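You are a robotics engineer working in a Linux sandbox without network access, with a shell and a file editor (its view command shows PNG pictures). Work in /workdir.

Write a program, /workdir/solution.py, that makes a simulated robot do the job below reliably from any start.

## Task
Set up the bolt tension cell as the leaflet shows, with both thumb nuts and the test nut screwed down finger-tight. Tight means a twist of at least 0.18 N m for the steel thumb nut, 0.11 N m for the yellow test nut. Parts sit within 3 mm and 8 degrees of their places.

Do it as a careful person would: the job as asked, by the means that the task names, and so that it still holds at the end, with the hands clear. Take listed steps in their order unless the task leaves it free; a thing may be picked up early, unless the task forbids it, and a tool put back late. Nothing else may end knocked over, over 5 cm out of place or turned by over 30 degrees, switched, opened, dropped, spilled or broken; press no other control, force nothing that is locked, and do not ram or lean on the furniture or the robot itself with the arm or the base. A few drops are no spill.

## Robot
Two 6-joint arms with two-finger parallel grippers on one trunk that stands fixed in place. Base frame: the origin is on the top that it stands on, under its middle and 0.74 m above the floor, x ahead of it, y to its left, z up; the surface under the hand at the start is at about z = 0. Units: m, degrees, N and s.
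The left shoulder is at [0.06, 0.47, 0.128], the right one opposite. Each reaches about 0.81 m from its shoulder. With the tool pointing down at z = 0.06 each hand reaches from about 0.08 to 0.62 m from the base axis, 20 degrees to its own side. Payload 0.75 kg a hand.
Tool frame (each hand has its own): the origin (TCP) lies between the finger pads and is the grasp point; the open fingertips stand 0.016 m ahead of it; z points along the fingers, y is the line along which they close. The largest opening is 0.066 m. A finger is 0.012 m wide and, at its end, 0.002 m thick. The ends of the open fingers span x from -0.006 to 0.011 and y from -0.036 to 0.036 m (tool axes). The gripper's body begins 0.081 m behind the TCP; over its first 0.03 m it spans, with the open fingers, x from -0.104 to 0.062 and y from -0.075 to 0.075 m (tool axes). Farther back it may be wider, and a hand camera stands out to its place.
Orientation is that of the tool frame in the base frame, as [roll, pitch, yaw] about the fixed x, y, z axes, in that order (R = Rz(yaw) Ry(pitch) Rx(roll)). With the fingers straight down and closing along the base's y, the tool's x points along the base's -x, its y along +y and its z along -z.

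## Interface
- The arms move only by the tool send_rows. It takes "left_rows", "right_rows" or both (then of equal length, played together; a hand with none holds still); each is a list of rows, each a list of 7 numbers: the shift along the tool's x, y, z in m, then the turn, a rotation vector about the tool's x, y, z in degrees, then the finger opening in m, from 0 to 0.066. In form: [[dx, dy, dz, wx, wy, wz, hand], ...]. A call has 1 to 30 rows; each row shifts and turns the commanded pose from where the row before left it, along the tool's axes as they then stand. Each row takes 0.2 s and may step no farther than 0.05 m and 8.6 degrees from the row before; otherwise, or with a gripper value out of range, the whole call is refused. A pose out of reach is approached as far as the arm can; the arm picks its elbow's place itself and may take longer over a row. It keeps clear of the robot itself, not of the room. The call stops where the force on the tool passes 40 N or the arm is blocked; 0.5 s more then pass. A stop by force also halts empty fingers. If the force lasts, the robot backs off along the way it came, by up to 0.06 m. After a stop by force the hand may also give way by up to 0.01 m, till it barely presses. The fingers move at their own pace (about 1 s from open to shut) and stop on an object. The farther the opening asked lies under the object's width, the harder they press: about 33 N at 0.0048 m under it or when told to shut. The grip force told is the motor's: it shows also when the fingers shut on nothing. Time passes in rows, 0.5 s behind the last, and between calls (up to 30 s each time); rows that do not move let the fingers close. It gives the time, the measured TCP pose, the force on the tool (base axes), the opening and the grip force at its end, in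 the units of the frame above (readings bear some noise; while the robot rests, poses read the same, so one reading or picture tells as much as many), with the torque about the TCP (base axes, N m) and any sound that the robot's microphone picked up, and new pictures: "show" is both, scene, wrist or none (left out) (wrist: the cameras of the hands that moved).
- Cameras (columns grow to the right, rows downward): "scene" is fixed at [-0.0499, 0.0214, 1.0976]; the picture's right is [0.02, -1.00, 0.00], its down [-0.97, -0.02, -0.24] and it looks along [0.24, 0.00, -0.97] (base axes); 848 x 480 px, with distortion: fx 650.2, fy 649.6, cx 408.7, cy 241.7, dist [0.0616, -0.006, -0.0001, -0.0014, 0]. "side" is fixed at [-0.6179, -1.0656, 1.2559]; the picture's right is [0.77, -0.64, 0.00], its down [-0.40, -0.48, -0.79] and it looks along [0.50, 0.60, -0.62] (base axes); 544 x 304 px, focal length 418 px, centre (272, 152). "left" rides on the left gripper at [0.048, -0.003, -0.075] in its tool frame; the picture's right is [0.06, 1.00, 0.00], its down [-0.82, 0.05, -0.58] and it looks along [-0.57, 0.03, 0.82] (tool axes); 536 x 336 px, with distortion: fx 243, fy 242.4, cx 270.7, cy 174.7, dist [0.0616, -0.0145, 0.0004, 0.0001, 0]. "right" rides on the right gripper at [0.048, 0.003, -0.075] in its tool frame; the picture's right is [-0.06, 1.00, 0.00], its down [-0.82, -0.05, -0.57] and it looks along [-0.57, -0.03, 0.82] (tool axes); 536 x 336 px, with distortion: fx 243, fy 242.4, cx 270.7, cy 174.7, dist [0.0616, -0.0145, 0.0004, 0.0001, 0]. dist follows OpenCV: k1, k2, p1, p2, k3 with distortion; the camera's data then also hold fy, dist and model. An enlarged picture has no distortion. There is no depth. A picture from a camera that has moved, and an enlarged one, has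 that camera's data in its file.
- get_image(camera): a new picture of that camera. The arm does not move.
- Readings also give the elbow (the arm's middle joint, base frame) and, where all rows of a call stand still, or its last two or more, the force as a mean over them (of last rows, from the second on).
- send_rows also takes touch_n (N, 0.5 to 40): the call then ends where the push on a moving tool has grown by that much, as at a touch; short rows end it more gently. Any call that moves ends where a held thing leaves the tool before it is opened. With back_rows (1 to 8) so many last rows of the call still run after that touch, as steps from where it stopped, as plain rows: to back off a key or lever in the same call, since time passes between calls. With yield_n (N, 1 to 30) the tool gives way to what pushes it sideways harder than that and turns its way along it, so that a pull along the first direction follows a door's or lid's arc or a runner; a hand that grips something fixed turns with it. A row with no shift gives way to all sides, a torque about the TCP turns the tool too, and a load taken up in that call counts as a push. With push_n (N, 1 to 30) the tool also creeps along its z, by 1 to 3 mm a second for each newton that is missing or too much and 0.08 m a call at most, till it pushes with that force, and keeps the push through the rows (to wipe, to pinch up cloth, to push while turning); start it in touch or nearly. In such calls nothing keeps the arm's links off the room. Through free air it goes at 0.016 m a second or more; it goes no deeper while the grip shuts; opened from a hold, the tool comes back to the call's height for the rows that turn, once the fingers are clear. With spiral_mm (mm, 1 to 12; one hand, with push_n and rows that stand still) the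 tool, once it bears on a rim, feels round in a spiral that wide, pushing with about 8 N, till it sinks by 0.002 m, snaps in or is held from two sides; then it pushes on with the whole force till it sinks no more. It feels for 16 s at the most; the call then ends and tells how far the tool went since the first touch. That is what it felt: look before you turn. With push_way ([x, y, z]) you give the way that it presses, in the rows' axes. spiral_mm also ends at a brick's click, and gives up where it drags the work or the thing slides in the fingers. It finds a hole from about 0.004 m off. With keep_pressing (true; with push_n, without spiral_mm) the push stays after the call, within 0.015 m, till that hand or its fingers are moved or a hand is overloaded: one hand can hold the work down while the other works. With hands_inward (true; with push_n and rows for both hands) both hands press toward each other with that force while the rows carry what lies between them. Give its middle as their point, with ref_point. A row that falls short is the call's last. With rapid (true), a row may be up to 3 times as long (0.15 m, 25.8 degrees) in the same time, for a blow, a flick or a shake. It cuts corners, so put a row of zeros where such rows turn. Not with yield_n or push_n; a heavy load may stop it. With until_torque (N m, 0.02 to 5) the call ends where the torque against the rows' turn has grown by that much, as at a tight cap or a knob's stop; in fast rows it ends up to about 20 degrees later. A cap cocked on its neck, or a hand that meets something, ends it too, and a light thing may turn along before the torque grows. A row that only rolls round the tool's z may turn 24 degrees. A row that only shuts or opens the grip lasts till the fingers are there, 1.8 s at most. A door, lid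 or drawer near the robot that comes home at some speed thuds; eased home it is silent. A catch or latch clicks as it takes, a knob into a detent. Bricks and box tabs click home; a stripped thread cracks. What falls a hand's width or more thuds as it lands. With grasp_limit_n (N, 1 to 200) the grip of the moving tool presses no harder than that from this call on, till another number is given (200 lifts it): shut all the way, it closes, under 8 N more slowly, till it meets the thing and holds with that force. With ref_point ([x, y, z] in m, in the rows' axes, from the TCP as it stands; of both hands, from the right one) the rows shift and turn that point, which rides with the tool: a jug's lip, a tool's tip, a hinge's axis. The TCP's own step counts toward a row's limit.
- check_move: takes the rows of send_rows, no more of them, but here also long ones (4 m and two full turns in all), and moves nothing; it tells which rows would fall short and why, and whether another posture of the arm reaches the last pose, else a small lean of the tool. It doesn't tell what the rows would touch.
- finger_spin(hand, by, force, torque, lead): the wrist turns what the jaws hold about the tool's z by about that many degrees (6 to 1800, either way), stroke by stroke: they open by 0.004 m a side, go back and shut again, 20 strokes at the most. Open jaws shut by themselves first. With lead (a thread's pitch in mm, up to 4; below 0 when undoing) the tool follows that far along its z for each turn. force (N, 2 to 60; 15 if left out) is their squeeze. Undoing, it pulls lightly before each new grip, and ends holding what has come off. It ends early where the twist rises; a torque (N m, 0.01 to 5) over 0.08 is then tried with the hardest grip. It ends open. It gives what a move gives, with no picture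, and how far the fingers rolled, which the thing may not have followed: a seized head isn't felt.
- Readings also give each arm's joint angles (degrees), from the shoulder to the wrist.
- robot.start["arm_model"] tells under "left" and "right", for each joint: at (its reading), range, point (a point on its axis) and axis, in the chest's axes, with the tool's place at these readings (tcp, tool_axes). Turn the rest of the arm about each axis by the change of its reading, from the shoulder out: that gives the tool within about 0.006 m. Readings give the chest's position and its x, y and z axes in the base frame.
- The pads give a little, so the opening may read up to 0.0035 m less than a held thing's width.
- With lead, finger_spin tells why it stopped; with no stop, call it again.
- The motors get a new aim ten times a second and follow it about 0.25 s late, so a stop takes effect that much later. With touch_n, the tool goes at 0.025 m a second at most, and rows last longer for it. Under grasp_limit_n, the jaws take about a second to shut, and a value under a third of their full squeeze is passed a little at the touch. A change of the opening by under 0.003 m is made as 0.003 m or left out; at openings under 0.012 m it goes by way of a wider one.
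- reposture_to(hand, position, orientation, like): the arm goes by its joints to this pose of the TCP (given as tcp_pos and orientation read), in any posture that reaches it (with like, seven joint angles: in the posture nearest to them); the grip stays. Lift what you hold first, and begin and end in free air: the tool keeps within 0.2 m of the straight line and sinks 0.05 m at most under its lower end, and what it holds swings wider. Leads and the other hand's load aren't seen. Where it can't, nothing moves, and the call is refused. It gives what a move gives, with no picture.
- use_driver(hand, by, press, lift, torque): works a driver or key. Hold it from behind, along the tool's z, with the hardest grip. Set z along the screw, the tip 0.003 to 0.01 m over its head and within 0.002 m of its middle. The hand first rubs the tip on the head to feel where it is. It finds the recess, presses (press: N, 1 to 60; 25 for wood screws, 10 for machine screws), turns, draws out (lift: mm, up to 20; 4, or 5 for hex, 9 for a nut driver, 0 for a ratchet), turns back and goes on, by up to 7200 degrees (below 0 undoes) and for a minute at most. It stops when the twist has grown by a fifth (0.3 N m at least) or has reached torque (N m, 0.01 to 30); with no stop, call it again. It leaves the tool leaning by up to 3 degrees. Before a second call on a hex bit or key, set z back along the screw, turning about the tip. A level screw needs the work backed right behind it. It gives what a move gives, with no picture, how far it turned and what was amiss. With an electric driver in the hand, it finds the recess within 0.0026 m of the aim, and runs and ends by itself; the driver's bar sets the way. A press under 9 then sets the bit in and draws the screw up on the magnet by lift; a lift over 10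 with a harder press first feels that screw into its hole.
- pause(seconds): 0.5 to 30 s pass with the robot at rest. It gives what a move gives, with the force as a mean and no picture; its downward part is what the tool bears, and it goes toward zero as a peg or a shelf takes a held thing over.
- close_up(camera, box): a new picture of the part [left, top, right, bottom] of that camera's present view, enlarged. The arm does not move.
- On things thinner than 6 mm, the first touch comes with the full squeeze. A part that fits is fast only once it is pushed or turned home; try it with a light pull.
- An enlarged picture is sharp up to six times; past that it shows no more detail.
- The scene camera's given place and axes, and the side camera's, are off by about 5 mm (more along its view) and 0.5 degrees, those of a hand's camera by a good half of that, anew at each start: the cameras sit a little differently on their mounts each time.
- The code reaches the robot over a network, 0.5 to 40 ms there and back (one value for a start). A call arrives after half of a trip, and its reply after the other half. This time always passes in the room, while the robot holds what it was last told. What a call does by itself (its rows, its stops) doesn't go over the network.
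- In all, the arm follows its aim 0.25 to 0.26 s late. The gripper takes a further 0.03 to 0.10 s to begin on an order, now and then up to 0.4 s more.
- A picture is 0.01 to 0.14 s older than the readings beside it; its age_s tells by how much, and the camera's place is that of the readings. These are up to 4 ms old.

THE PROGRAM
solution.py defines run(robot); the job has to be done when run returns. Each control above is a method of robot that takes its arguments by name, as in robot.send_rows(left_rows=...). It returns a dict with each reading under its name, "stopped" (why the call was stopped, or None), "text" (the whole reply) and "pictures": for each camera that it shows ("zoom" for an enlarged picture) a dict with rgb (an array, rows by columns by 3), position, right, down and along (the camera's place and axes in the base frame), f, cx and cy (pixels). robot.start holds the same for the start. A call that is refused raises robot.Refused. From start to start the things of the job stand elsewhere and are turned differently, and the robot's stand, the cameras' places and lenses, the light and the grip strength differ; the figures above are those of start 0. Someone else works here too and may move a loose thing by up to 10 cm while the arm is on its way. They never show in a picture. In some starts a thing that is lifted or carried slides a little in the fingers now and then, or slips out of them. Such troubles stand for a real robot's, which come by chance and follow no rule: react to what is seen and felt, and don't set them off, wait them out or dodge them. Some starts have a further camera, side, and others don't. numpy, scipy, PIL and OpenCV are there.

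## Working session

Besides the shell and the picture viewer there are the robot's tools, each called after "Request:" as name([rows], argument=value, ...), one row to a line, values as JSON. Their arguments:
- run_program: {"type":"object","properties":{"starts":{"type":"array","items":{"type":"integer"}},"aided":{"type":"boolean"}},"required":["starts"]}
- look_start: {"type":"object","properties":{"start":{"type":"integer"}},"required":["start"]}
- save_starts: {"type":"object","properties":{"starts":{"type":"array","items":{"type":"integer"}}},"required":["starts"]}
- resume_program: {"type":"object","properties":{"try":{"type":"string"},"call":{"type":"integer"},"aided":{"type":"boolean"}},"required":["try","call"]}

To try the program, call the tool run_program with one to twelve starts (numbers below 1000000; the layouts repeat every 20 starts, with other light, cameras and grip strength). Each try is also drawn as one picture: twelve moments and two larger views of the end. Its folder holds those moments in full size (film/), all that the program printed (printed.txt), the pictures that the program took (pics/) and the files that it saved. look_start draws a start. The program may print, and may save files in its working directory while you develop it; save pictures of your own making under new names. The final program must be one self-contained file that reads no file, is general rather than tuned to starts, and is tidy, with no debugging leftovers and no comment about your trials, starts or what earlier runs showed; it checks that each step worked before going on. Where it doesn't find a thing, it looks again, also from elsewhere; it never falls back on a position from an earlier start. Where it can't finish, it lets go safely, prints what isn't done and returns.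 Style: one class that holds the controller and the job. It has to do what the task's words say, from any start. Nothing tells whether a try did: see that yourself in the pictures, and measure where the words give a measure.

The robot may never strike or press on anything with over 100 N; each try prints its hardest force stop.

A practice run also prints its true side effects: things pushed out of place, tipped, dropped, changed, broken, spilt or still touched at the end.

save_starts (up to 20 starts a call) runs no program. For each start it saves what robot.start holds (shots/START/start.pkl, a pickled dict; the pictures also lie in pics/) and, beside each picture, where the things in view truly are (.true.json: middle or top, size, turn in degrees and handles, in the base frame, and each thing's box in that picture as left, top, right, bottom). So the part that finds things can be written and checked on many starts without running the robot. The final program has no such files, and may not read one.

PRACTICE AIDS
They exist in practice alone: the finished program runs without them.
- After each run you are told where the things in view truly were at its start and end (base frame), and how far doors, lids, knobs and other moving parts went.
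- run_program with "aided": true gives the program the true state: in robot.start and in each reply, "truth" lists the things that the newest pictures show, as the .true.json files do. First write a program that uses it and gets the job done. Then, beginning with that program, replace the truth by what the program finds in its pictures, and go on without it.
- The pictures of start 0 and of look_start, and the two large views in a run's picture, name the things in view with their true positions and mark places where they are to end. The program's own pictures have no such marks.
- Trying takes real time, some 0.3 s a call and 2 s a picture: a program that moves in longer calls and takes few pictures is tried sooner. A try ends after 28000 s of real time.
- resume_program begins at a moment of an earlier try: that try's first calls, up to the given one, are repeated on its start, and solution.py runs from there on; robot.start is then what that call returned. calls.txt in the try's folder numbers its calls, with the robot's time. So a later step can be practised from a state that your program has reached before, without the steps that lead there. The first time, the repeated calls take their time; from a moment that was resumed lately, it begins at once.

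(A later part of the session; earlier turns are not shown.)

```bash
cd /workdir && sed -n 1,520p src/job.py
```

```text
from core import *
from shapes import *
from robot_model import *
from finder import *

# ------------------------------------------------------------------ the job

HOVER = 3.5
GRIP_POINT = np.array([0, 0, 11.0])
ROLL_BACK, ROLL_ON = -160, 140
SEEN, CLEARLY_SEEN = 0.4, 0.62


class Trouble(Exception):
    """A step did not go as planned."""


class TensionCellJob:
    """Drives both arms, keeps track of the parts and builds the cell."""

    def __init__(self, robot):
        self.robot = robot
        self.arms = {side: Record(side=side, opening=WIDEST, lag=np.zeros((2, 6)), mount=None, held=None, grip=None,
                                  errors=np.zeros(len(ERROR_SIZES)), doubt=np.diag(ERROR_SIZES ** 2),
                                  seen_at=None, parked=False) for side in SHOULDERS}
        self.note(robot.start)
        for side, arm in self.arms.items():
            arm.command = arm.reading
            arm.given_mount = inverse(arm.reading) @ make_view(robot.start['pictures'][side]).T
        self.board = self.base = self.leaflet = self.overview = None
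        self.furniture = [body_of(TABLE, np.eye(4))]
        self.steps = leaflet_steps()
        self.parts, self.not_there = [], []

    def say(self, *words):
        pass

    # -------------------------------------------------------------- moving

    def note(self, reply):
        for side, arm in self.arms.items():
            R = Rotation.from_euler('xyz', reply[side + '_orientation'], degrees=True).as_matrix()
            arm.reading = frame(R, 1000 * np.array(reply[side + '_tcp_pos']))
            arm.q = joints_for(side, arm.reading)
            arm.width = 1000 * reply[side + '_grip_width']
            arm.twist = -np.dot(reply[side + '_moment'], R[:, 2])
        return reply

    def true_pose(self, arm, reading=None):
        """Where the tool really is, by what the hand camera has taught about this arm."""
        reading = arm.reading if reading is None else reading
        return nudge(error_terms(arm.side, joints_for(arm.side, reading)) @ arm.errors, reading[:3, 3]) @ reading

    def reading_for(self, arm, pose):
        reading = pose
        for _ in range(4):
            reading = nudge(difference(pose, self.true_pose(arm, reading)), reading[:3, 3]) @ reading
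        return reading

    def rows_to(self, arm, *commands):
        """Rows through these commanded poses, rounded as the robot rounds them."""
        rows = []
        for goal in commands:
            start, step = arm.command, difference(goal, arm.command)
            n = int(max(np.linalg.norm(step[:3]) / 45, np.linalg.norm(step[3:]) / (8 * DEG))) + 1
            for k in range(n):
                row = inverse(arm.command) @ blend(start, goal, (k + 1) / n)
                rows.append(self.row(arm, row[:3, 3], turn_vector(row[:3, :3]) / DEG))
        return rows

    def rows_rolling(self, arm, degrees, pace):
        n = int(abs(degrees) / pace) + 1
        return [self.row(arm, np.zeros(3), Z * degrees / n) for _ in range(n)]

    def row(self, arm, move, twist):
        move, twist = np.round(move, 1), np.round(twist, 2)
        arm.command = arm.command @ frame(turn(twist * DEG), move)
        return [*(move / 1000).tolist(), *twist.tolist(), arm.opening / 1000]

    def play(self, arm, rows, **options):
        """Returns whether the torque that was asked for ended the rows; raises at any other stop."""
        for first in range(0, len(rows), 30):
            reply = self.note(self.robot.send_rows(**{arm.side + '_rows': rows[first:first + 30]}, **options))
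            if reply['stopped'] or 'commanded pose is now' in reply['text']:
                arm.command = arm.reading
                if 'torque grew' in reply['text']:
                    return True
                if 'left the tool' in reply['text']:
                    self.lose(arm)
                raise Trouble(f"the {arm.side} arm stopped: {reply['stopped']}")
        return False

    def send(self, arm, commands):
        self.play(arm, self.rows_to(arm, *commands))

    def anchor(self, arm):
        """Sets the command outright to one that holds the arm where it is."""
        arm.command = self.lead(arm, arm.q, 0)
        angles = Rotation.from_matrix(arm.command[:3, :3]).as_euler('xyz', degrees=True)
        self.note(self.robot.reposture_to(hand=arm.side, position=(arm.command[:3, 3] / 1000).tolist(),
                                          orientation=angles.tolist()))

    def lead(self, arm, q, way):
        """The command that brings the joints to q when they turn this way (-1, 1, or 0 to hold)."""
        lag = joint_lag(arm.side, q, arm.held.kind.mass if arm.held else 0) + arm.lag
        return chain(arm.side, q + lag.mean(0) + way * (lag[1] - lag[0]) / 2)[0]

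    def learn_lag(self, arm, q, way):
        short = np.clip(q - arm.q, -0.6 * DEG, 0.6 * DEG) * (np.abs(way) > 0.9)
        arm.lag = 0.95 * arm.lag + short * np.where([way < 0, way > 0], 0.35, 0.2)

    def follow(self, arm, goals, speed):
        """Goes through true poses in straight lines at about `speed` mm a row."""
        start, q, commands = arm.reading, arm.q, []
        for goal in goals:
            end = self.reading_for(arm, goal)
            q0, q1 = q, joints_for(arm.side, end)
            if joint_room(q1) < -4:
                raise Trouble(f"a pose is out of the {arm.side} arm's reach")
            n = int(max(np.linalg.norm(difference(end, start)[:3]), 4 * np.abs(q1 - q0).max() / DEG) / speed) + 1
            shares = np.arange(1, n + 1) / n
            for share in shares if n < 3 else np.r_[0.3 / n, shares[:-1], 1 - 0.4 / n, 1 - 0.1 / n, 1]:
                last, q = q, joints_for(arm.side, between(arm.side, start, end, share))
                way = np.where(np.abs(q1 - q0) > 0.12 * DEG, np.sign(q - last), 0)
                commands.append(self.lead(arm, q, way))
            start = end
        self.send(arm, commands + commands[-1:])
        return q, way

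    def creep(self, arm, goal, spot, within, tries, yaw_lever, height_share=0.25):
        """Brings a spot of the tool's frame to its goal. Any joint that turns scatters a little,
        so each correction uses only those that are worth it. Returns the weighted miss in mm."""
        weights = np.array([1, 1, height_share, 20, 20, yaw_lever])
        for attempt in range(tries + 1):
            now = self.true_pose(arm) @ frame(p=spot)
            miss = difference(goal @ frame(p=spot), now) * weights
            self.say('   creep', miss / weights * [1, 1, 1, 57.3, 57.3, 57.3], round(np.linalg.norm(miss), 2))
            if np.linalg.norm(miss) < within or attempt == tries:
                break
            _, points, axes = chain(arm.side, arm.q)
            J = np.array([np.r_[np.cross(a, now[:3, 3] - p), a] * weights for p, a in zip(points, axes)]).T
            scatter = (J ** 2).sum(0) * JOINT_SCATTER ** 2
            steps = [np.linalg.lstsq(J * used, miss, rcond=1e-6)[0] * used for used in JOINT_CHOICES]
            step = min(steps, key=lambda s: ((J @ s - miss) ** 2).sum() + scatter @ (s != 0))
            q, way = arm.q + step, np.sign(step)
            n = 2 + int(np.linalg.norm(miss / weights) / 2)
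            self.send(arm, [self.lead(arm, q - step * k / n, way) for k in range(n - 1, -1, -1)])
            self.learn_lag(arm, q, way)
        return np.linalg.norm(miss)

    def swung(self, arm, pose, height):
        """The pose that a turn of the shoulder alone makes of this one, so much higher."""
        _, points, axes = chain(arm.side, joints_for(arm.side, pose))
        angle = height / np.cross(axes[1], pose[:3, 3] - points[1])[2]
        return nudge(np.r_[0, 0, 0, axes[1] * angle], points[1]) @ pose

    def dip(self, arm, depth):
        """Lowers the tool by the shoulder alone, which keeps its aim best."""
        step = np.eye(6)[1] * (joints_for(arm.side, self.swung(arm, arm.reading, -depth)) - arm.q)
        n = 2 + int(depth / 1.2)
        self.send(arm, [self.lead(arm, arm.q + step * k / n, np.sign(step)) for k in range(n + 1)])

    def set_fingers(self, arm, opening):
        arm.opening = float(np.clip(opening, 0, WIDEST))
        self.send(arm, [arm.command] * 2)

    def relax(self, arm):
        self.send(arm, [self.lead(arm, arm.q, 0)] * 2)

    def obstacles(self, *skip):
        return [b for b in self.furniture + self.parts if all(b is not s for s in skip)]

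    def clearance(self, points, *skip):
        return min(gap(b, points).min() for b in self.obstacles(*skip))

    def travel(self, arm, goal, speed=22):
        """Rises as far as the things on the way demand, crosses over and sinks to the goal."""
        for other in self.arms.values():
            if other is not arm and not other.parked:
                self.park(other)
        arm.parked = False
        self.cross(arm, goal, speed)

    def cross(self, arm, goal, speed):
        """Keeps above the tallest loose part all the way, since any of them may have been moved."""
        start = self.true_pose(arm)
        arm.lag *= 0.5
        points = hand_points(max(arm.width, arm.opening))
        if arm.held:
            points = np.vstack([points, apply(arm.grip, arm.held.kind.hull)])
        q0, q1 = joints_for(arm.side, [start, goal])
        n = 3 + int(max(np.linalg.norm((goal - start)[:2, 3]) / 12, np.abs(q1 - q0).max() / DEG / 8))
        poses = np.array([between(arm.side, start, goal, share) for share in np.linspace(0, 1, n)])
        clouds = np.array([apply(pose, points) for pose in poses])
        obstacles = self.obstacles(arm.held)
        if np.linalg.norm((goal - start)[:2, 3]) > 40:
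            tops = [apply(p.T, p.kind.hull)[:, 2].max() for p in self.parts if not p.fitted and p is not arm.held]
            obstacles.append(body_of(TABLE, shift(z=min(max(tops, default=0), 80) - 8)))
        lifts, low = np.zeros(n), np.arange(n)
        while len(low) and lifts.max() < 220:
            raised_clouds = clouds[low] + lifts[low, None, None] * Z
            low = low[np.min([gap(b, raised_clouds).min(1) for b in obstacles], 0) < 12]
            lifts[low] += 8
        lifts = np.maximum(lifts, np.maximum(np.r_[lifts[1:], 0], np.r_[0, lifts[:-1]]))
        corners = [within_reach(arm.side, raised(poses[k], lifts[k])) for k in arch(lifts) if lifts[k] > 0]
        self.follow(arm, corners + [goal], speed)

    def park(self, arm):
        side = np.sign(SHOULDERS[arm.side][1])
        self.cross(arm, shift(250, side * 680, 230) @ spin(Z, side * 45) @ DOWN, 28)
        arm.parked = True

    # -------------------------------------------------------------- looking with a hand

    def hand_view(self, arm, focus=None, across=70):
        """A picture of the hand camera, whole or enlarged around a point, placed by the arm's model."""
        whole = make_view(self.robot.start['pictures'][arm.side])
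        box = [0, 0, *whole.size.tolist()]
        if focus is not None:
            whole.T = self.true_pose(arm) @ arm.mount
            box = crop_box(whole, focus, across)
        view = make_view(self.robot.close_up(camera=arm.side, box=box)['pictures']['zoom'])
        if arm.mount is not None:
            view.T = arm.mount
            shadow = np.zeros(view.rgb.shape[:2], np.uint8)
            for outline in both_fingers(FINGER_SHADOW, max(arm.width - 1.5, 0)):
                cv2.fillPoly(shadow, [np.clip(project(view, outline), -3e4, 3e4).astype(np.int32)], 1)
            reach = int(2 + view.f / 150)
            view.shadow = cv2.dilate(shadow, np.ones((2 * reach + 1,) * 2))
            view.between = arm.width / 2 - 0.5
            view.hand = inverse(arm.mount)
            view.T = self.true_pose(arm) @ arm.mount
        return view

    def find_mount(self, arm):
        """Measures the camera's place on the hand from the fingers' outlines at three openings."""
        shots = []
        for opening in (WIDEST, 40, 18):
            self.set_fingers(arm, opening)
            view = self.hand_view(arm)
            view.T = arm.given_mount
            edges = [e for f in both_fingers(FINGER, arm.width) for e in zip(f, f[1:])]
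            view.only = body_of(shape({'lines': edges}), np.eye(4))
            shots.append(view)
        camera = body_of(None, arm.given_mount, spread(3, 3, 3, 0.3, 0.3, 0.3))
        fit(shots, [v.only for v in shots], camera, (10, 8, 5, 3, 2, 1.2, 0.8))
        arm.mount = camera.T
        self.say('mount', difference(camera.T, arm.given_mount) * [1, 1, 1, 57.3, 57.3, 57.3], agreement(shots, [v.only for v in shots]))
        self.set_fingers(arm, WIDEST)

    def look(self, arm, subject=None, focus=None, across=70):
        """Takes pictures, and from them the pose of what the hand holds, of the hand and of the subject."""
        views = [self.hand_view(arm)] + ([] if focus is None else [self.hand_view(arm, focus, across)])
        if arm.held:
            self.fit_held(arm, views)
        self.fit_hand(arm, views, subject)
        return views

    def fit_hand(self, arm, views, subject):
        moved = 90 if arm.seen_at is None else np.linalg.norm(arm.q - arm.seen_at) / DEG
        keep = np.r_[np.ones(len(ERROR_SIZES) - 6), [0.95 * np.exp(-moved / 25)] * 6]
        arm.errors = arm.errors * keep
        arm.doubt = arm.doubt * np.outer(keep, keep) + np.diag((1 - keep ** 2) * ERROR_SIZES ** 2)
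        arm.seen_at = arm.q
        terms = error_terms(arm.side, arm.q)
        doubt = terms @ arm.doubt @ terms.T
        guess = self.true_pose(arm)
        carried = [body_of(arm.held.shape, guess @ arm.grip)] if arm.held else []
        trials = []
        for start in self.hand_starts(arm, views[0], guess, doubt, carried):
            hand = body_of(None, start, np.linalg.cholesky(doubt), guess)
            bodies = [body_of(b.shape, b.T, b.free, b.prior) for b in self.landmarks(arm)]
            for view in views:
                view.T = start @ arm.mount
            fit(views[:1], bodies, hand, (6, 4, 2.5), carried, 5)
            trials.append((agreement(views[:1], bodies, carried)[0], len(trials), hand, bodies))
        _, _, hand, bodies = max(trials)
        for view in views:
            view.T = hand.T @ arm.mount
        carried = [body_of(arm.held.shape, hand.T @ arm.grip)] if arm.held else []
        fit(views, bodies, hand, (3, 1.8, 1.1, 0.8), carried)
        score, count = agreement(views, bodies, carried)
        self.say('  look', arm.side, round(score, 2), count, difference(hand.T, guess) * [1, 1, 1, 57.3, 57.3, 57.3], np.sqrt(np.diag(hand.covariance)) * [1, 1, 1, 57.3, 57.3, 57.3])
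        if score > 0.3:
            gain = arm.doubt @ terms.T @ np.linalg.inv(doubt)
            arm.errors = arm.errors + gain @ difference(hand.T, guess)
            arm.doubt = arm.doubt - 0.95 * gain @ (doubt - hand.covariance) @ gain.T
            for known, fitted in zip(self.landmarks(arm), bodies):
                if known is subject:
                    known.T = fitted.T
        for view in views:
            view.T = self.true_pose(arm) @ arm.mount
        if arm.held:
            arm.held.T = self.true_pose(arm) @ arm.grip

    def landmarks(self, arm):
        return [self.board, self.base] + [p for p in self.parts if p is not arm.held]

    def hand_starts(self, arm, view, guess, doubt, carried):
        """Poses to start the fit from; a pose that is much in doubt is first searched for in the picture."""
        sizes = np.sqrt(np.diag(doubt))
        reach = 2.5 * view.f * (np.linalg.norm(sizes[:2]) / (guess[2, 3] + 60) + np.linalg.norm(sizes[3:5]))
        starts = [guess]
        for roll in (-4, 0, 4) if sizes[5] > DEG else (0,) if reach > 8 else ():
            view.T = guess @ arm.mount @ spin(Z, roll)
            bodies = self.landmarks(arm)
            edges = [visible_edges(view, b, bodies + carried, 4) for b in bodies]
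            pixels, normals = np.vstack([e.pixels for e in edges]), np.vstack([e.normals for e in edges])
            if len(pixels) > 20:
                for _, (u, v) in best_shifts(view, pixels, normals, min(reach, 45), 2.0, 2):
                    starts.append(view.T @ frame(turn(np.array([v, -u, 0]) / view.f)) @ inverse(arm.mount))
        return starts

    def fit_held(self, arm, views):
        """Measures how the part sits in the fingers, where it may have slid or swung."""
        tool = self.true_pose(arm)
        free = spread(1.5, 0.5, 1.0, 1.0, 3, 2, tool)
        part = best_fit(views, arm.held.shape, [tool @ arm.grip], free)
        if part.match < CLEARLY_SEEN:
            slides = [tool @ nudge(np.array([x, 0, z, 0, swing * DEG, 0]), GRIP_POINT) @ arm.grip
                      for x in (0, -4, 4) for z in (0, -3, 3, 6) for swing in (0, -12, 12)]
            part = max(part, best_fit(views, arm.held.shape, slides, free), key=lambda p: p.match)
        self.say('  held', round(part.match, 2), difference(inverse(tool) @ part.T, arm.grip) * [1, 1, 1, 57.3, 57.3, 57.3])
        if part.match < 0.3:
            raise Trouble(f'the {arm.held.kind.name} is not seen in the fingers')
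        arm.grip = inverse(tool) @ part.T

    def inspect(self, arm, part, across, guesses=()):
        """Looks at a part, which is where it was thought to be or at one of the guesses, or else is given up."""
        views = self.look(arm, part, part.T[:3, 3], across)
        others = [b for b in self.landmarks(arm) if b is not part]
        found = best_fit(views, part.shape, [part.T, *guesses], part.free, others)
        self.say('  inspect', part.kind.name, round(found.match, 2), difference(found.T, part.T) * [1, 1, 1, 57.3, 57.3, 57.3])
        if found.match < SEEN:
            self.forget(part)
            self.not_there.append(part)
            raise Trouble(f'the {part.kind.name} is not where it was expected')
        if np.linalg.norm(difference(found.T, part.T) * [1, 1, 1, 10, 10, 10]) > 2:
            part.T = part.prior = found.T

    def calibrate(self, arm):
        """Learns the arm's errors from views of the board in different postures."""
        side = np.sign(SHOULDERS[arm.side][1])
        y = self.base.T[1, 3]
        for k, (x, out, z, yaw, pitch) in enumerate(((300, 110, 170, 0, 0), (300, 110, 170, -60, 0), (300, 230, 150, 50, 0),
                                                    (370, 290, 130, -40, -20), (230, 280, 130, -90, 15), (300, 90, 150, -60, -20))):
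            self.travel(arm, shift(x, side * max(side * y + out, 60), z) @ spin(Z, side * yaw) @ spin(Y, pitch) @ DOWN)
            if k == 0:
                self.find_mount(arm)
            self.look(arm)

    # -------------------------------------------------------------- looking for the parts

    def scene_view(self, focus):
        box = crop_box(self.overview, focus, 0)
        view = make_view(self.robot.close_up(camera='scene', box=box)['pictures']['zoom'])
        view.T = self.overview.T
        return view

    def find_board(self):
        """Takes an overview and fits the scene camera to the board, whose first pose fixes the map."""
        for _ in range(3):
            view = make_view(self.robot.get_image(camera='scene')['pictures']['scene'])
            camera = body_of(None, view.T, spread(5, 5, 8, 0.5, 0.5, 0.5))
            board = body_of(shape(vars(BOARD), vars(BASE)), search_board(view), spread(30, 30, 0, 0, 0, 3))
            fit([view], [board], None, (4, 2.5))
            fit([view], [board], camera, (3, 1.8, 1.1, 0.8))
            self.say('board', board.T[:3, 3], agreement([view], [board]))
            if agreement([view], [board])[0] > SEEN:
                break
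        else:
            raise Trouble('the board with the base is not seen')
        if self.board is None:
            self.board, self.base = body_of(BOARD, board.T), body_of(BASE, board.T)
            self.leaflet = body_of(LEAFLET, board.T @ LEAFLET_ON_BOARD, spread(8, 20, 0, 0, 0, 1.5))
            fit([view], [self.leaflet], None, (10, 6, 3, 1.5))
            self.furniture += [self.board, self.base, self.leaflet]
        view.T = self.board.T @ inverse(board.T) @ view.T
        self.overview = view

    def missing(self):
        """The kinds of which fewer parts are known than the cell needs."""
        kinds = {s.kind.name: s.kind for s in self.steps}.values()
        return [k for k in kinds if sum(p.kind is k for p in self.parts) < sum(s.kind is k for s in self.steps)]

    def remember(self, part):
        part.T = part.prior = standard_pose(part.kind, part.T)
        lean = 0.3 if tilt(part.T) < 1 else 3
        part.free, part.fitted = spread(1.5, 1.5, lean / 2, lean, lean, 2), False
        self.parts.append(part)
        self.say(' found', part.kind.name, part.T[:3, 3], round(tilt(part.T)), round(part.match, 2))

    def forget(self, part):
        self.parts = [p for p in self.parts if p is not part]

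    def lose(self, arm):
        self.forget(arm.held)
        arm.held = None

    def search(self, whole, enlarge, before=None, leaning=False):
        """Goes through what stands out in a view till no part is missing; the doubtful ones come last."""
        def is_new(part):
            return (any(part.kind is k for k in self.missing())
                    and all(gap(p, part.T[:3, 3]) > 2 or p.fitted for p in self.parts))

        doubtful = []
        wood = warmth(whole, apply(self.board.T, np.c_[rectangle(700, 200), [BOARD_TOP] * 4])).mean()
        for point in blobs(whole, self.board, self.leaflet, before)[:12 if leaning else 70]:
            if not self.missing():
                break
            if any(covers(p, point, whole.T[:3, 3]) for p in self.parts if not p.fitted):
                continue
            part = recognise(enlarge(point), point, self.missing(), [self.board, self.base, *self.parts], wood, leaning)
            self.say('   blob', point[:2], part and (part.kind.name, round(part.match, 2), round(part.score, 2), round(tilt(part.T))))
            if part is None or part.match < SEEN:
                continue
            if any(p.kind is part.kind and np.linalg.norm((p.T - part.T)[:3, 3]) < 8 for p in self.not_there):
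                part.score, part.match = part.score / 3, SEEN
            if part.match > CLEARLY_SEEN and is_new(part):
                self.remember(part)
            else:
                doubtful.append(part)
        for part in sorted(doubtful, key=lambda p: -p.score):
            if is_new(part):
                self.remember(part)

    def survey(self):
        """With the arms out of the way, checks the known loose parts from above and looks for the others."""
        for arm in self.arms.values():
            if not arm.parked:
                self.park(arm)
        before = self.overview
        self.find_board()
        for part in [p for p in self.parts if not p.fitted]:
            others = [b for b in (self.board, self.base, *self.parts) if b is not part]
            seen = best_fit([self.scene_view(part.T[:3, 3])], part.shape, [part.T], part.free, others)
            self.say('   still', part.kind.name, round(seen.match, 2))
            if seen.match < SEEN:
                self.forget(part)
        for leaning in (False, True):
            self.search(self.overview, self.scene_view, before, leaning)

    def search_cell(self, arm, step):
        """Looks whether the step's part is already somewhere between its entry and its seat."""
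        views = self.look(arm, None, self.station(step, step.seat)[:3, 3], 110)
        part = best_fit(views, step.kind.shape, self.way_in(step), spread(1, 1, 1.5, 2, 2, 15), self.landmarks(arm))
        self.say('  in the cell', round(part.match, 2), part.T[:3, 3])
        if part.match > 0.5:
            part.kind = step.kind
            self.remember(part)

    def sweep(self, step):
        """Looks for the step's part with the hand cameras, on the cell and all over the board."""
        for along in (0, 150, -150, 300, -300):
            for x in (260, 360):
                spot = np.array([x, self.board.T[1, 3] + along, 190])
                arm = self.arms['left' if spot[1] > 0 else 'right']
                self.travel(arm, within_reach(arm.side, frame(DOWN[:3, :3], spot)))
                whole = self.look(arm)[0]
                self.search(whole, lambda point: self.hand_view(arm, point, 130), leaning=True)
                if self.loose(step.kind):
                    return
        raise Trouble(f'the {step.kind.name} is not found')

    # -------------------------------------------------------------- planning

    def loose(self, kind):
        return [p for p in self.parts if p.kind is kind and not p.fitted]

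    def guide(self, step):
        return next((p for p in self.parts if p.kind is step.guide and p.fitted), self.base)

    def station(self, step, height):
        """The pose of the step's part at this height on the axis that leads it in."""
        axis = self.guide(step).T @ shift(step.x)
        return frame(self.base.T[:3, :3], axis[:3, 3] + axis[:3, 2] * (height - axis[2, 3]) / axis[2, 2])

    def seat(self, step):
        return self.base.T @ shift(step.x, 0, step.seat)

    def way_in(self, step):
        turns = range(0, 60, 20) if step.kind is TEST_NUT else [0]
        return [self.station(step, z) @ spin(Z, a) for z in np.arange(step.seat, step.entry + 2, 3) for a in turns]

    def has_arrived(self, part, step):
        """Whether a part is on its seat, or a nut anywhere on its thread."""
        T = inverse(self.seat(step)) @ part.T
        half = step.kind.step / 2
        turned = abs((np.arctan2(T[1, 0], T[0, 0]) / DEG + half) % step.kind.step - half)
        return (np.hypot(*T[:2, 3]) < 2.5 and tilt(T) < 6 and (turned < 8 or step.lead > 0)
                and -2 < T[2, 3] < (step.entry - step.seat + 0.5 if step.lead else 1.5))

    def grasps(self, part, pitches, rises=(0, 2, 3.5)):
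        """Tool poses in the part's frame, each with the width it closes on and a cost.
        Pitched, higher and wider ones cost more; the fingers have to close about level."""
        kind, found = part.kind, []
        centred = len(pitches) == 1
        for (yaw, width), pitch in product(kind.grips, pitches):
            T = (shift(z=kind.height / 2 - kind.depth + 4.5) @ spin(Z, yaw) @ spin(Y, pitch) @ DOWN
                 @ shift(0 if centred else -1.5, 0, -GRIP_POINT[2]))
            pose = part.T @ T
            cost = (min(abs(pitch), 30) / 18) ** 2 + (kind is TEST_NUT and width > kind.grips[0][1]) * 5
            if pose[2, 2] < -0.5 and abs(pose[2, 1]) < (0.55 if tilt(part.T) < 45 else 0.15):
                found += [Record(T=inverse(part.T) @ raised(pose, rise), width=width, within=0.7 if centred else 1.2,
                                 cost=cost + 0.5 * rise) for rise in rises]
        return found

    def plan(self, part, goals, grasps, lift):
        """The best arm, grasp and goal such that the hand gets to both ends and `lift` above them, or None."""
        known = {}

        def crowding(pose, width):
            key = (*np.round(pose[:3].ravel(), 1), width)
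            if key not in known:
                points = apply(pose, hand_points(min(width + 12, WIDEST)))
                known[key] = (np.inf if self.clearance(points, part) < 0.5
                              else 0.3 * max(6 - self.clearance(points + 6 * Z, part), 0) ** 2
                              + 0.1 * max(8 - self.clearance(apply(pose, HAND_BODY), part), 0) ** 2)
            return known[key]
```

```bash
cd /workdir && sed -n 520,870p src/job.py
```

```text
        if not grasps:
            return None
        tools = np.array([g.T for g in grasps])
        picks, places = part.T @ tools, np.array(goals) @ tools[:, None]
        options = []
        for arm in self.arms.values():
            swing = np.abs(joints_for(arm.side, places)[..., 5] - joints_for(arm.side, picks)[:, None, 5])
            costs = ((self.strain(arm, picks, 45) + [g.cost for g in grasps])[:, None]
                     + self.strain(arm, places, lift) + 0.05 * swing)
            options += [(costs[i, j], arm, i, j) for i, j in zip(*np.nonzero(np.isfinite(costs)))]
        best = Record(cost=np.inf)
        for cost, arm, i, j in sorted(options, key=lambda o: o[0]):
            if cost >= best.cost:
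                break
            for pose in (picks[i], places[i, j]):
                if cost < best.cost:
                    cost += crowding(pose, grasps[i].width)
            if cost < best.cost:
                best = Record(cost=cost, arm=arm, start=part.T, grasp=grasps[i], goal=goals[j])
        return best if np.isfinite(best.cost) else None

    def strain(self, arm, poses, lift):
        """A cost that grows as poses, and those above them, near the arm's limits."""
        q = joints_for(arm.side, np.array([poses, raised(poses, lift)]))
        room = joint_room(q).min(0)
        return np.where((room > 7) & (poses[..., 2, 2] < -0.5),
                        (np.maximum(28 - room, 0) / 12) ** 2 + 0.1 * q[0, ..., 5] ** 2, np.inf)

    def plan_fitting(self, part, step):
        if tilt(part.T) > 45:
            return None
        goals = [self.seat(step) @ spin(Z, a) for a in range(0, 360, part.kind.step)]
        grasps = self.grasps(part, (0,) if step.lead else (0, -10, 10, -20, 20))
        return self.plan(part, goals, grasps, max(step.entry - step.seat + 25, 40))

    def free_spots(self, part, near):
        """Points on the board with room for the part and the fingers, the nearest to a place first."""
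        grid = np.array([(x, y, BOARD_TOP) for x in range(-360, 361, 30) for y in range(-105, 106, 30)], float)
        spots = apply(self.board.T, grid[outside(rectangle(800, 260), grid) < -part.kind.radius - 6])
        things = [body_of(FITTINGS, self.board.T), self.base, self.leaflet] + [p for p in self.parts if p is not part]
        spots = spots[np.min([gap(b, spots + 3 * Z) for b in things], 0) > part.kind.radius + 15]
        return spots[np.argsort(np.linalg.norm(spots[:, :2] - near[:2], axis=1))]

    def plan_move(self, part, step):
        """A move to a free spot that stands the part up, or brings it to an arm that can fit it.
        A part that is upside down goes on its side first."""
        kind, now = part.kind, part.T
        steep = (35, 40, 45, 50, 55) if tilt(now) < 135 else (125, 130, 135, 140, 145)
        pitches = [side * p for p in ((0, 10, 20, 30) if tilt(now) < 45 else steep) for side in (1, -1)]
        faces = [kind.faces[0][0]] if tilt(now) < 135 else [face for face, _ in kind.faces if 45 < tilt(face) < 135]
        starts = [now] + [now @ spin(X, 180)] * (kind.flips and tilt(now) > 45)
        plans = []
        for spot in self.free_spots(part, np.array([215.0, 0]))[:60]:
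            goals = [frame(p=spot) @ spin(Z, yaw) @ face for face in faces for yaw in range(0, 360, 15)]
            goals = [shift(z=resting_height(kind, T, [self.board]) + 4 - spot[2]) @ T for T in goals]
            for part.T in starts:
                plan = self.plan(part, goals, self.grasps(part, pitches), 40)
                if plan and tilt(plan.goal) < 45:
                    part.T = raised(plan.goal, -4)
                    onward = self.plan_fitting(part, step)
                    plan.cost += onward.cost if onward else np.inf if tilt(now) < 45 else 30
                plans += [plan] if plan and np.isfinite(plan.cost) else []
            if sum(p.cost < 30 for p in plans) >= 5:
                break
        part.T = now
        if not plans:
            raise Trouble(f'no arm can take the {kind.name} where it is')
        return min(plans, key=lambda p: p.cost)

    # -------------------------------------------------------------- picking and placing

    def pick(self, arm, part, grasp):
        def over(height):
            pose = part.T @ grasp.T
            up = unit(Z - pose[:3, 1] * pose[2, 1])
            depth = (apply(part.T, part.kind.hull) @ up).max() - apply(pose, [3, 0, 16]) @ up
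            return frame(p=up * (depth + height)) @ pose

        planned = part.prior = part.T
        arm.opening = min(grasp.width + 24, WIDEST)
        self.travel(arm, over(30))
        self.inspect(arm, part, 80, [part.T @ spin(X, 180)] * (not part.kind.flips and part.kind is not BOLT))
        if part.T[:3, 2] @ planned[:3, 2] < 0.9:
            raise Trouble(f'the {part.kind.name} lies another way than it seemed')
        arm.opening = min(grasp.width + 12, WIDEST)
        self.follow(arm, [over(6)], 8)
        self.inspect(arm, part, 55)
        self.creep(arm, over(6), GRIP_POINT, 1.5, 2, 10)
        self.follow(arm, [raised(part.T @ grasp.T, 1)], 4)
        self.creep(arm, part.T @ grasp.T, GRIP_POINT, grasp.within, 5, 10, 0.7)
        self.say(' grasp miss', difference(inverse(part.T) @ self.true_pose(arm), grasp.T) * [1, 1, 1, 57.3, 57.3, 57.3])
        self.grip(arm, grasp.width)
        arm.held, arm.grip = part, inverse(self.true_pose(arm)) @ part.T
        arm.grip[1, 3] = inverse(grasp.T)[1, 3]
        self.follow(arm, [raised(self.true_pose(arm), 20)], 5)
        self.look(arm, None, self.held_pose(arm)[:3, 3], 55)

    def grip(self, arm, width):
        self.set_fingers(arm, 0)
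        self.say(' width', arm.width, width)
        if not width - 5 < arm.width < width + 3:
            raise Trouble(f'the {arm.side} hand did not get a proper grip')

    def held_pose(self, arm):
        return self.true_pose(arm) @ arm.grip

    def line_up(self, arm, step, turned):
        """Brings the held part's lower end to just over where it first meets the cell."""
        def entry():
            return self.station(step, step.entry) @ turned

        foot = np.array([0, 0, -step.kind.height / 2])
        self.travel(arm, raised(entry(), 25) @ inverse(arm.grip))
        self.look(arm, self.guide(step), apply(entry(), foot) + 15 * Z, 80)
        self.follow(arm, [self.swung(arm, entry() @ inverse(arm.grip), HOVER + 2.5)], 5)
        for _ in range(4):
            self.look(arm, self.guide(step), apply(entry(), foot) + 4 * Z, 60)
            aim = (arm, self.swung(arm, entry() @ inverse(arm.grip), HOVER), apply(arm.grip, foot))
            if self.creep(*aim, 0.9, 0, step.kind.lever) < 0.9:
                break
            self.creep(*aim, 0.6, 4, step.kind.lever)

    def press_down(self, arm, pose, beyond):
        """Lowers the held part to a pose and presses on a little; returns how far above the pose it stays."""
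        self.follow(arm, [raised(pose, -beyond) @ inverse(arm.grip)], 2.5)
        self.say('  pressed', difference(self.held_pose(arm), pose) * [1, 1, 1, 57.3, 57.3, 57.3])
        return self.held_pose(arm)[2, 3] - pose[2, 3]

    def wiggle(self, arm, size):
        middle = arm.command
        angles = np.arange(12) * 60 * DEG
        twists = [[size * np.cos(a), size * np.sin(a), 0, 0, 0, size * np.sin(1.5 * a) / 40] for a in angles]
        self.send(arm, [nudge(np.array(t), middle[:3, 3]) @ middle for t in twists] + [middle])
        self.say('  wiggled', self.held_pose(arm)[:3, 3])

    def insert(self, arm, step, turned):
        for _ in range(4):
            self.line_up(arm, step, turned)
            self.dip(arm, self.held_pose(arm)[2, 3] - step.entry + 3)
            self.say('  dipped', difference(self.held_pose(arm), self.station(step, step.entry) @ turned) * [1, 1, 1, 57.3, 57.3, 57.3])
            stages = [(self.station(step, step.entry - 7), 3)] * (step.entry - step.seat > 12) + [(self.seat(step), 1.2)]
            for pose, slack in stages:
                if self.press_down(arm, pose @ turned, 2) > slack and self.press_down(arm, pose @ turned, 6) > slack:
                    self.wiggle(arm, 2.5)
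                    if self.held_pose(arm)[2, 3] > pose[2, 3] + slack:
                        break
            else:
                return
            self.follow(arm, [self.station(step, step.entry + 8) @ turned @ inverse(arm.grip)], 4)
        raise Trouble(f'the {step.kind.name} does not go home')

    def release(self, arm, guesses=()):
        """Lets go, draws the fingers off and looks how the part stands."""
        part = arm.held
        part.T = part.prior = self.held_pose(arm)
        part.free = spread(1.5, 1.5, 1.5, 2, 2, 3)
        self.relax(arm)
        arm.held = None
        self.set_fingers(arm, arm.width + 12)
        self.follow(arm, [raised(self.true_pose(arm), max(35, part.kind.depth + 8))], 6)
        self.inspect(arm, part, 70, guesses)
        self.say(' released', part.kind.name, difference(inverse(self.base.T) @ part.T, np.eye(4)) * [1, 1, 1, 57.3, 57.3, 57.3])

    def put_down(self, arm, tool):
        """Takes the hand to a pose over the board, lowers it till the part or the hand nearly touches, and lets go."""
        part = arm.held
        self.travel(arm, raised(tool, 20))
        self.look(arm, None, self.held_pose(arm)[:3, 3], 80)
        points = np.vstack([hand_points(arm.width + 12), apply(arm.grip, part.kind.hull)])
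        tool = raised(tool, 20.7 - self.clearance(apply(raised(tool, 20), points), part))
        self.follow(arm, [raised(tool, 1.5)], 3)
        self.creep(arm, tool, GRIP_POINT, 1.5, 3, 3, 1.5)
        rest = levelled(part.kind, self.held_pose(arm))
        rest[2, 3] = resting_height(part.kind, rest, [self.board])
        self.release(arm, [rest])
        part.T = part.prior = standard_pose(part.kind, part.T)

    def set_aside(self, arm):
        """Puts the held part on a free spot near by, the way up that it is."""
        part, tool = arm.held, self.true_pose(arm)
        level = frame(turn_onto(self.held_pose(arm)[:3, 2], Z)) if tilt(self.held_pose(arm)) < 20 else np.eye(4)
        tool = frame((level @ tool)[:3, :3], tool[:3, 3])
        for spot in self.free_spots(part, (tool[:3, 3] + SHOULDERS[arm.side]) / 2 + 100 * X):
            goal = frame((tool @ arm.grip)[:3, :3], spot)
            goal[2, 3] = resting_height(part.kind, goal, [self.board]) + 4
            pose = goal @ inverse(arm.grip)
            if np.isfinite(self.strain(arm, pose, 40)) and self.clearance(apply(pose, hand_points(arm.width + 12)), part) > 0:
                return self.put_down(arm, pose)
        raise Trouble(f'there is no room for the {part.kind.name}')

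    # -------------------------------------------------------------- screwing

    def twist(self, arm, degrees, pace, press, torque):
        """Rolls the wrist with a light push; returns whether the torque was reached."""
        self.send(arm, [raised(self.lead(arm, arm.q, np.eye(6)[1]), -press)])
        start = arm.q[5]
        reached = self.play(arm, self.rows_rolling(arm, degrees, pace), until_torque=torque)
        self.say('  twisted', round((arm.q[5] - start) / DEG), 'of', round(degrees), reached, round(arm.twist, 2))
        self.relax(arm)
        return reached

    def start_nut(self, arm, step, turned):
        """Sets the held nut on its thread and gives it the first turn."""
        roll = joints_for(arm.side, self.seat(step) @ turned @ inverse(arm.grip))[5] / DEG
        self.line_up(arm, step, turned @ spin(Z, roll - ROLL_BACK - 5))
        if tilt(DOWN @ arm.grip) > 5 or np.hypot(*arm.grip[:2, 3]) > 2:
            raise Trouble(f'the {step.kind.name} sits askew in the fingers')
        self.dip(arm, self.held_pose(arm)[2, 3] - step.entry + 4)
        nut, grip = arm.held, arm.grip
        nut.T, arm.held = self.held_pose(arm), None
        self.twist(arm, ROLL_ON - arm.q[5] / DEG, 12, 3, step.tight + 0.1)
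        arm.held, arm.grip = nut, grip

    def nut_grip(self, arm, nut):
        """The pose in which the fingers take the nut by its sides with the wrist rolled well back."""
        level = frame(turn_onto(nut.T[:3, 2], Z) @ nut.T[:3, :3], nut.T[:3, 3])
        poses = np.array([level @ g.T for g in self.grasps(nut, (0,), (0,)) if g.cost == 0])
        return poses[np.argmin((joints_for(arm.side, poses)[:, 5] / DEG - ROLL_BACK + 5) % 360)]

    def tighten(self, nut, step):
        """Turns a nut that is on its thread down stroke by stroke, till it twice stands the torque on its seat."""
        width = nut.kind.grips[0][1]
        arm = min(self.arms.values(), key=lambda a: self.strain(a, frame(DOWN[:3, :3], nut.T[:3, 3]), 40))
        arm.opening = width + 13
        self.travel(arm, raised(self.nut_grip(arm, nut), 22))
        nut.free = spread(0.7, 0.7, 1.0, 0.7, 0.7, 4)
        self.inspect(arm, nut, 60)
        self.follow(arm, [raised(self.nut_grip(arm, nut), 1)], 4)
        for _ in range(14):
            self.inspect(arm, nut, 60)
            left = nut.T[2, 3] - step.seat
            self.say(' nut', difference(nut.T, self.seat(step))[:3])
            self.creep(arm, self.nut_grip(arm, nut), GRIP_POINT, 0.8, 4, 10, 0.6)
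            self.grip(arm, width)
            start, room = arm.q[5], ROLL_ON - arm.q[5] / DEG
            stroke = (room, 12) if left > step.lead + 0.4 else (170, 6)
            press = 3 if nut.T[2, 3] > step.entry - 2.5 else 1
            tight = self.twist(arm, *stroke, press, step.tight + 0.1) and self.twist(arm, 25, 2, 0.5, step.tight + 0.1)
            turned = (arm.q[5] - start) / DEG
            nut.T = nut.prior = shift(z=-min(step.lead * turned / 360, max(left, 0))) @ nut.T @ spin(Z, -turned)
            self.set_fingers(arm, width + 13)
            if tight:
                self.follow(arm, [raised(self.true_pose(arm), 30)], 6)
                self.inspect(arm, nut, 60)
                if nut.T[2, 3] > step.seat + 1.2:
                    raise Trouble(f'the {nut.kind.name} binds above its seat')
                return
            back = joints_for(arm.side, self.reading_for(arm, self.nut_grip(arm, nut)))[5] - arm.q[5]
            self.play(arm, self.rows_rolling(arm, back / DEG, 23))
        raise Trouble(f'the {nut.kind.name} does not come tight')

    # -------------------------------------------------------------- the steps

    def bring(self, part, step):
        """Fits the part, or moves it to where it can be fitted from."""
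        plan = self.plan_fitting(part, step)
        direct = plan is not None and plan.cost < 25
        plan = plan if direct else self.plan_move(part, step)
        arm, part.T = plan.arm, plan.start
        self.say('plan', part.kind.name, 'direct' if direct else 'move', arm.side, round(plan.cost, 2), joints_for(arm.side, part.T @ plan.grasp.T) / DEG, joints_for(arm.side, plan.goal @ plan.grasp.T) / DEG, plan.goal[:3, 3])
        self.pick(arm, part, plan.grasp)
        if direct:
            (self.start_nut if step.lead else self.insert)(arm, step, inverse(self.seat(step)) @ plan.goal)
            self.release(arm, self.way_in(step))
        else:
            self.put_down(arm, plan.goal @ plan.grasp.T)

    def let_go(self, arm):
        """Frees a hand: what it holds goes on the board, and the open fingers come up."""
        self.anchor(arm)
        if arm.held and arm.width < 3:
            self.lose(arm)
        if arm.held:
            self.set_aside(arm)
        else:
            self.set_fingers(arm, max(arm.opening, arm.width + 12))
            self.follow(arm, [within_reach(arm.side, raised(self.true_pose(arm), 35))], 6)

    def recover(self, step):
        for arm in self.arms.values():
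            if not arm.parked:
                self.let_go(arm)
                over_cell = np.linalg.norm((self.true_pose(arm) - self.seat(step))[:2, 3]) < 60
                if over_cell and any(k is step.kind for k in self.missing()):
                    self.search_cell(arm, step)
        self.survey()

    def carry_out(self, step):
        trouble = None
        for _ in range(12):
            try:
                if trouble:
                    self.recover(step)
                trouble = None
                if not self.loose(step.kind):
                    self.sweep(step)
                part = max(self.loose(step.kind), key=lambda p: (self.has_arrived(p, step),
                                                                 step.x * (inverse(self.base.T) @ p.T)[0, 3]))
                if not self.has_arrived(part, step):
                    self.bring(part, step)
                    continue
                if step.lead:
                    self.tighten(part, step)
                part.prior, part.free = part.T, spread(0.5, 0.5, 0.3, 0.5, 0.5, 1)
                part.fitted = step.done = True
                return
            except (Trouble, self.robot.Refused) as error:
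                trouble = error
                print(f'{step.kind.name}: {error}')
        raise Trouble(f'the {step.kind.name} could not be fitted')

    def get_ready(self):
        for arm in self.arms.values():
            self.anchor(arm)
        self.survey()
        for arm in self.arms.values():
            self.calibrate(arm)

    def finish(self):
        for arm in self.arms.values():
            try:
                if arm.held or arm.opening == 0:
                    self.let_go(arm)
                if not arm.parked:
                    self.park(arm)
            except (Trouble, self.robot.Refused) as error:
                print(error)
        to_do = [step.kind.name for step in self.steps if not step.done]
        print('Not done: ' + ', '.join(to_do) if to_do else 'The cell is built and its three nuts are tight.')

    def run(self):
        try:
            self.get_ready()
            for step in self.steps:
                self.carry_out(step)
        except (Trouble, self.robot.Refused) as error:
            print(f'Giving up: {error}')
        self.finish()


def run(robot):
    TensionCellJob(robot).run()
```

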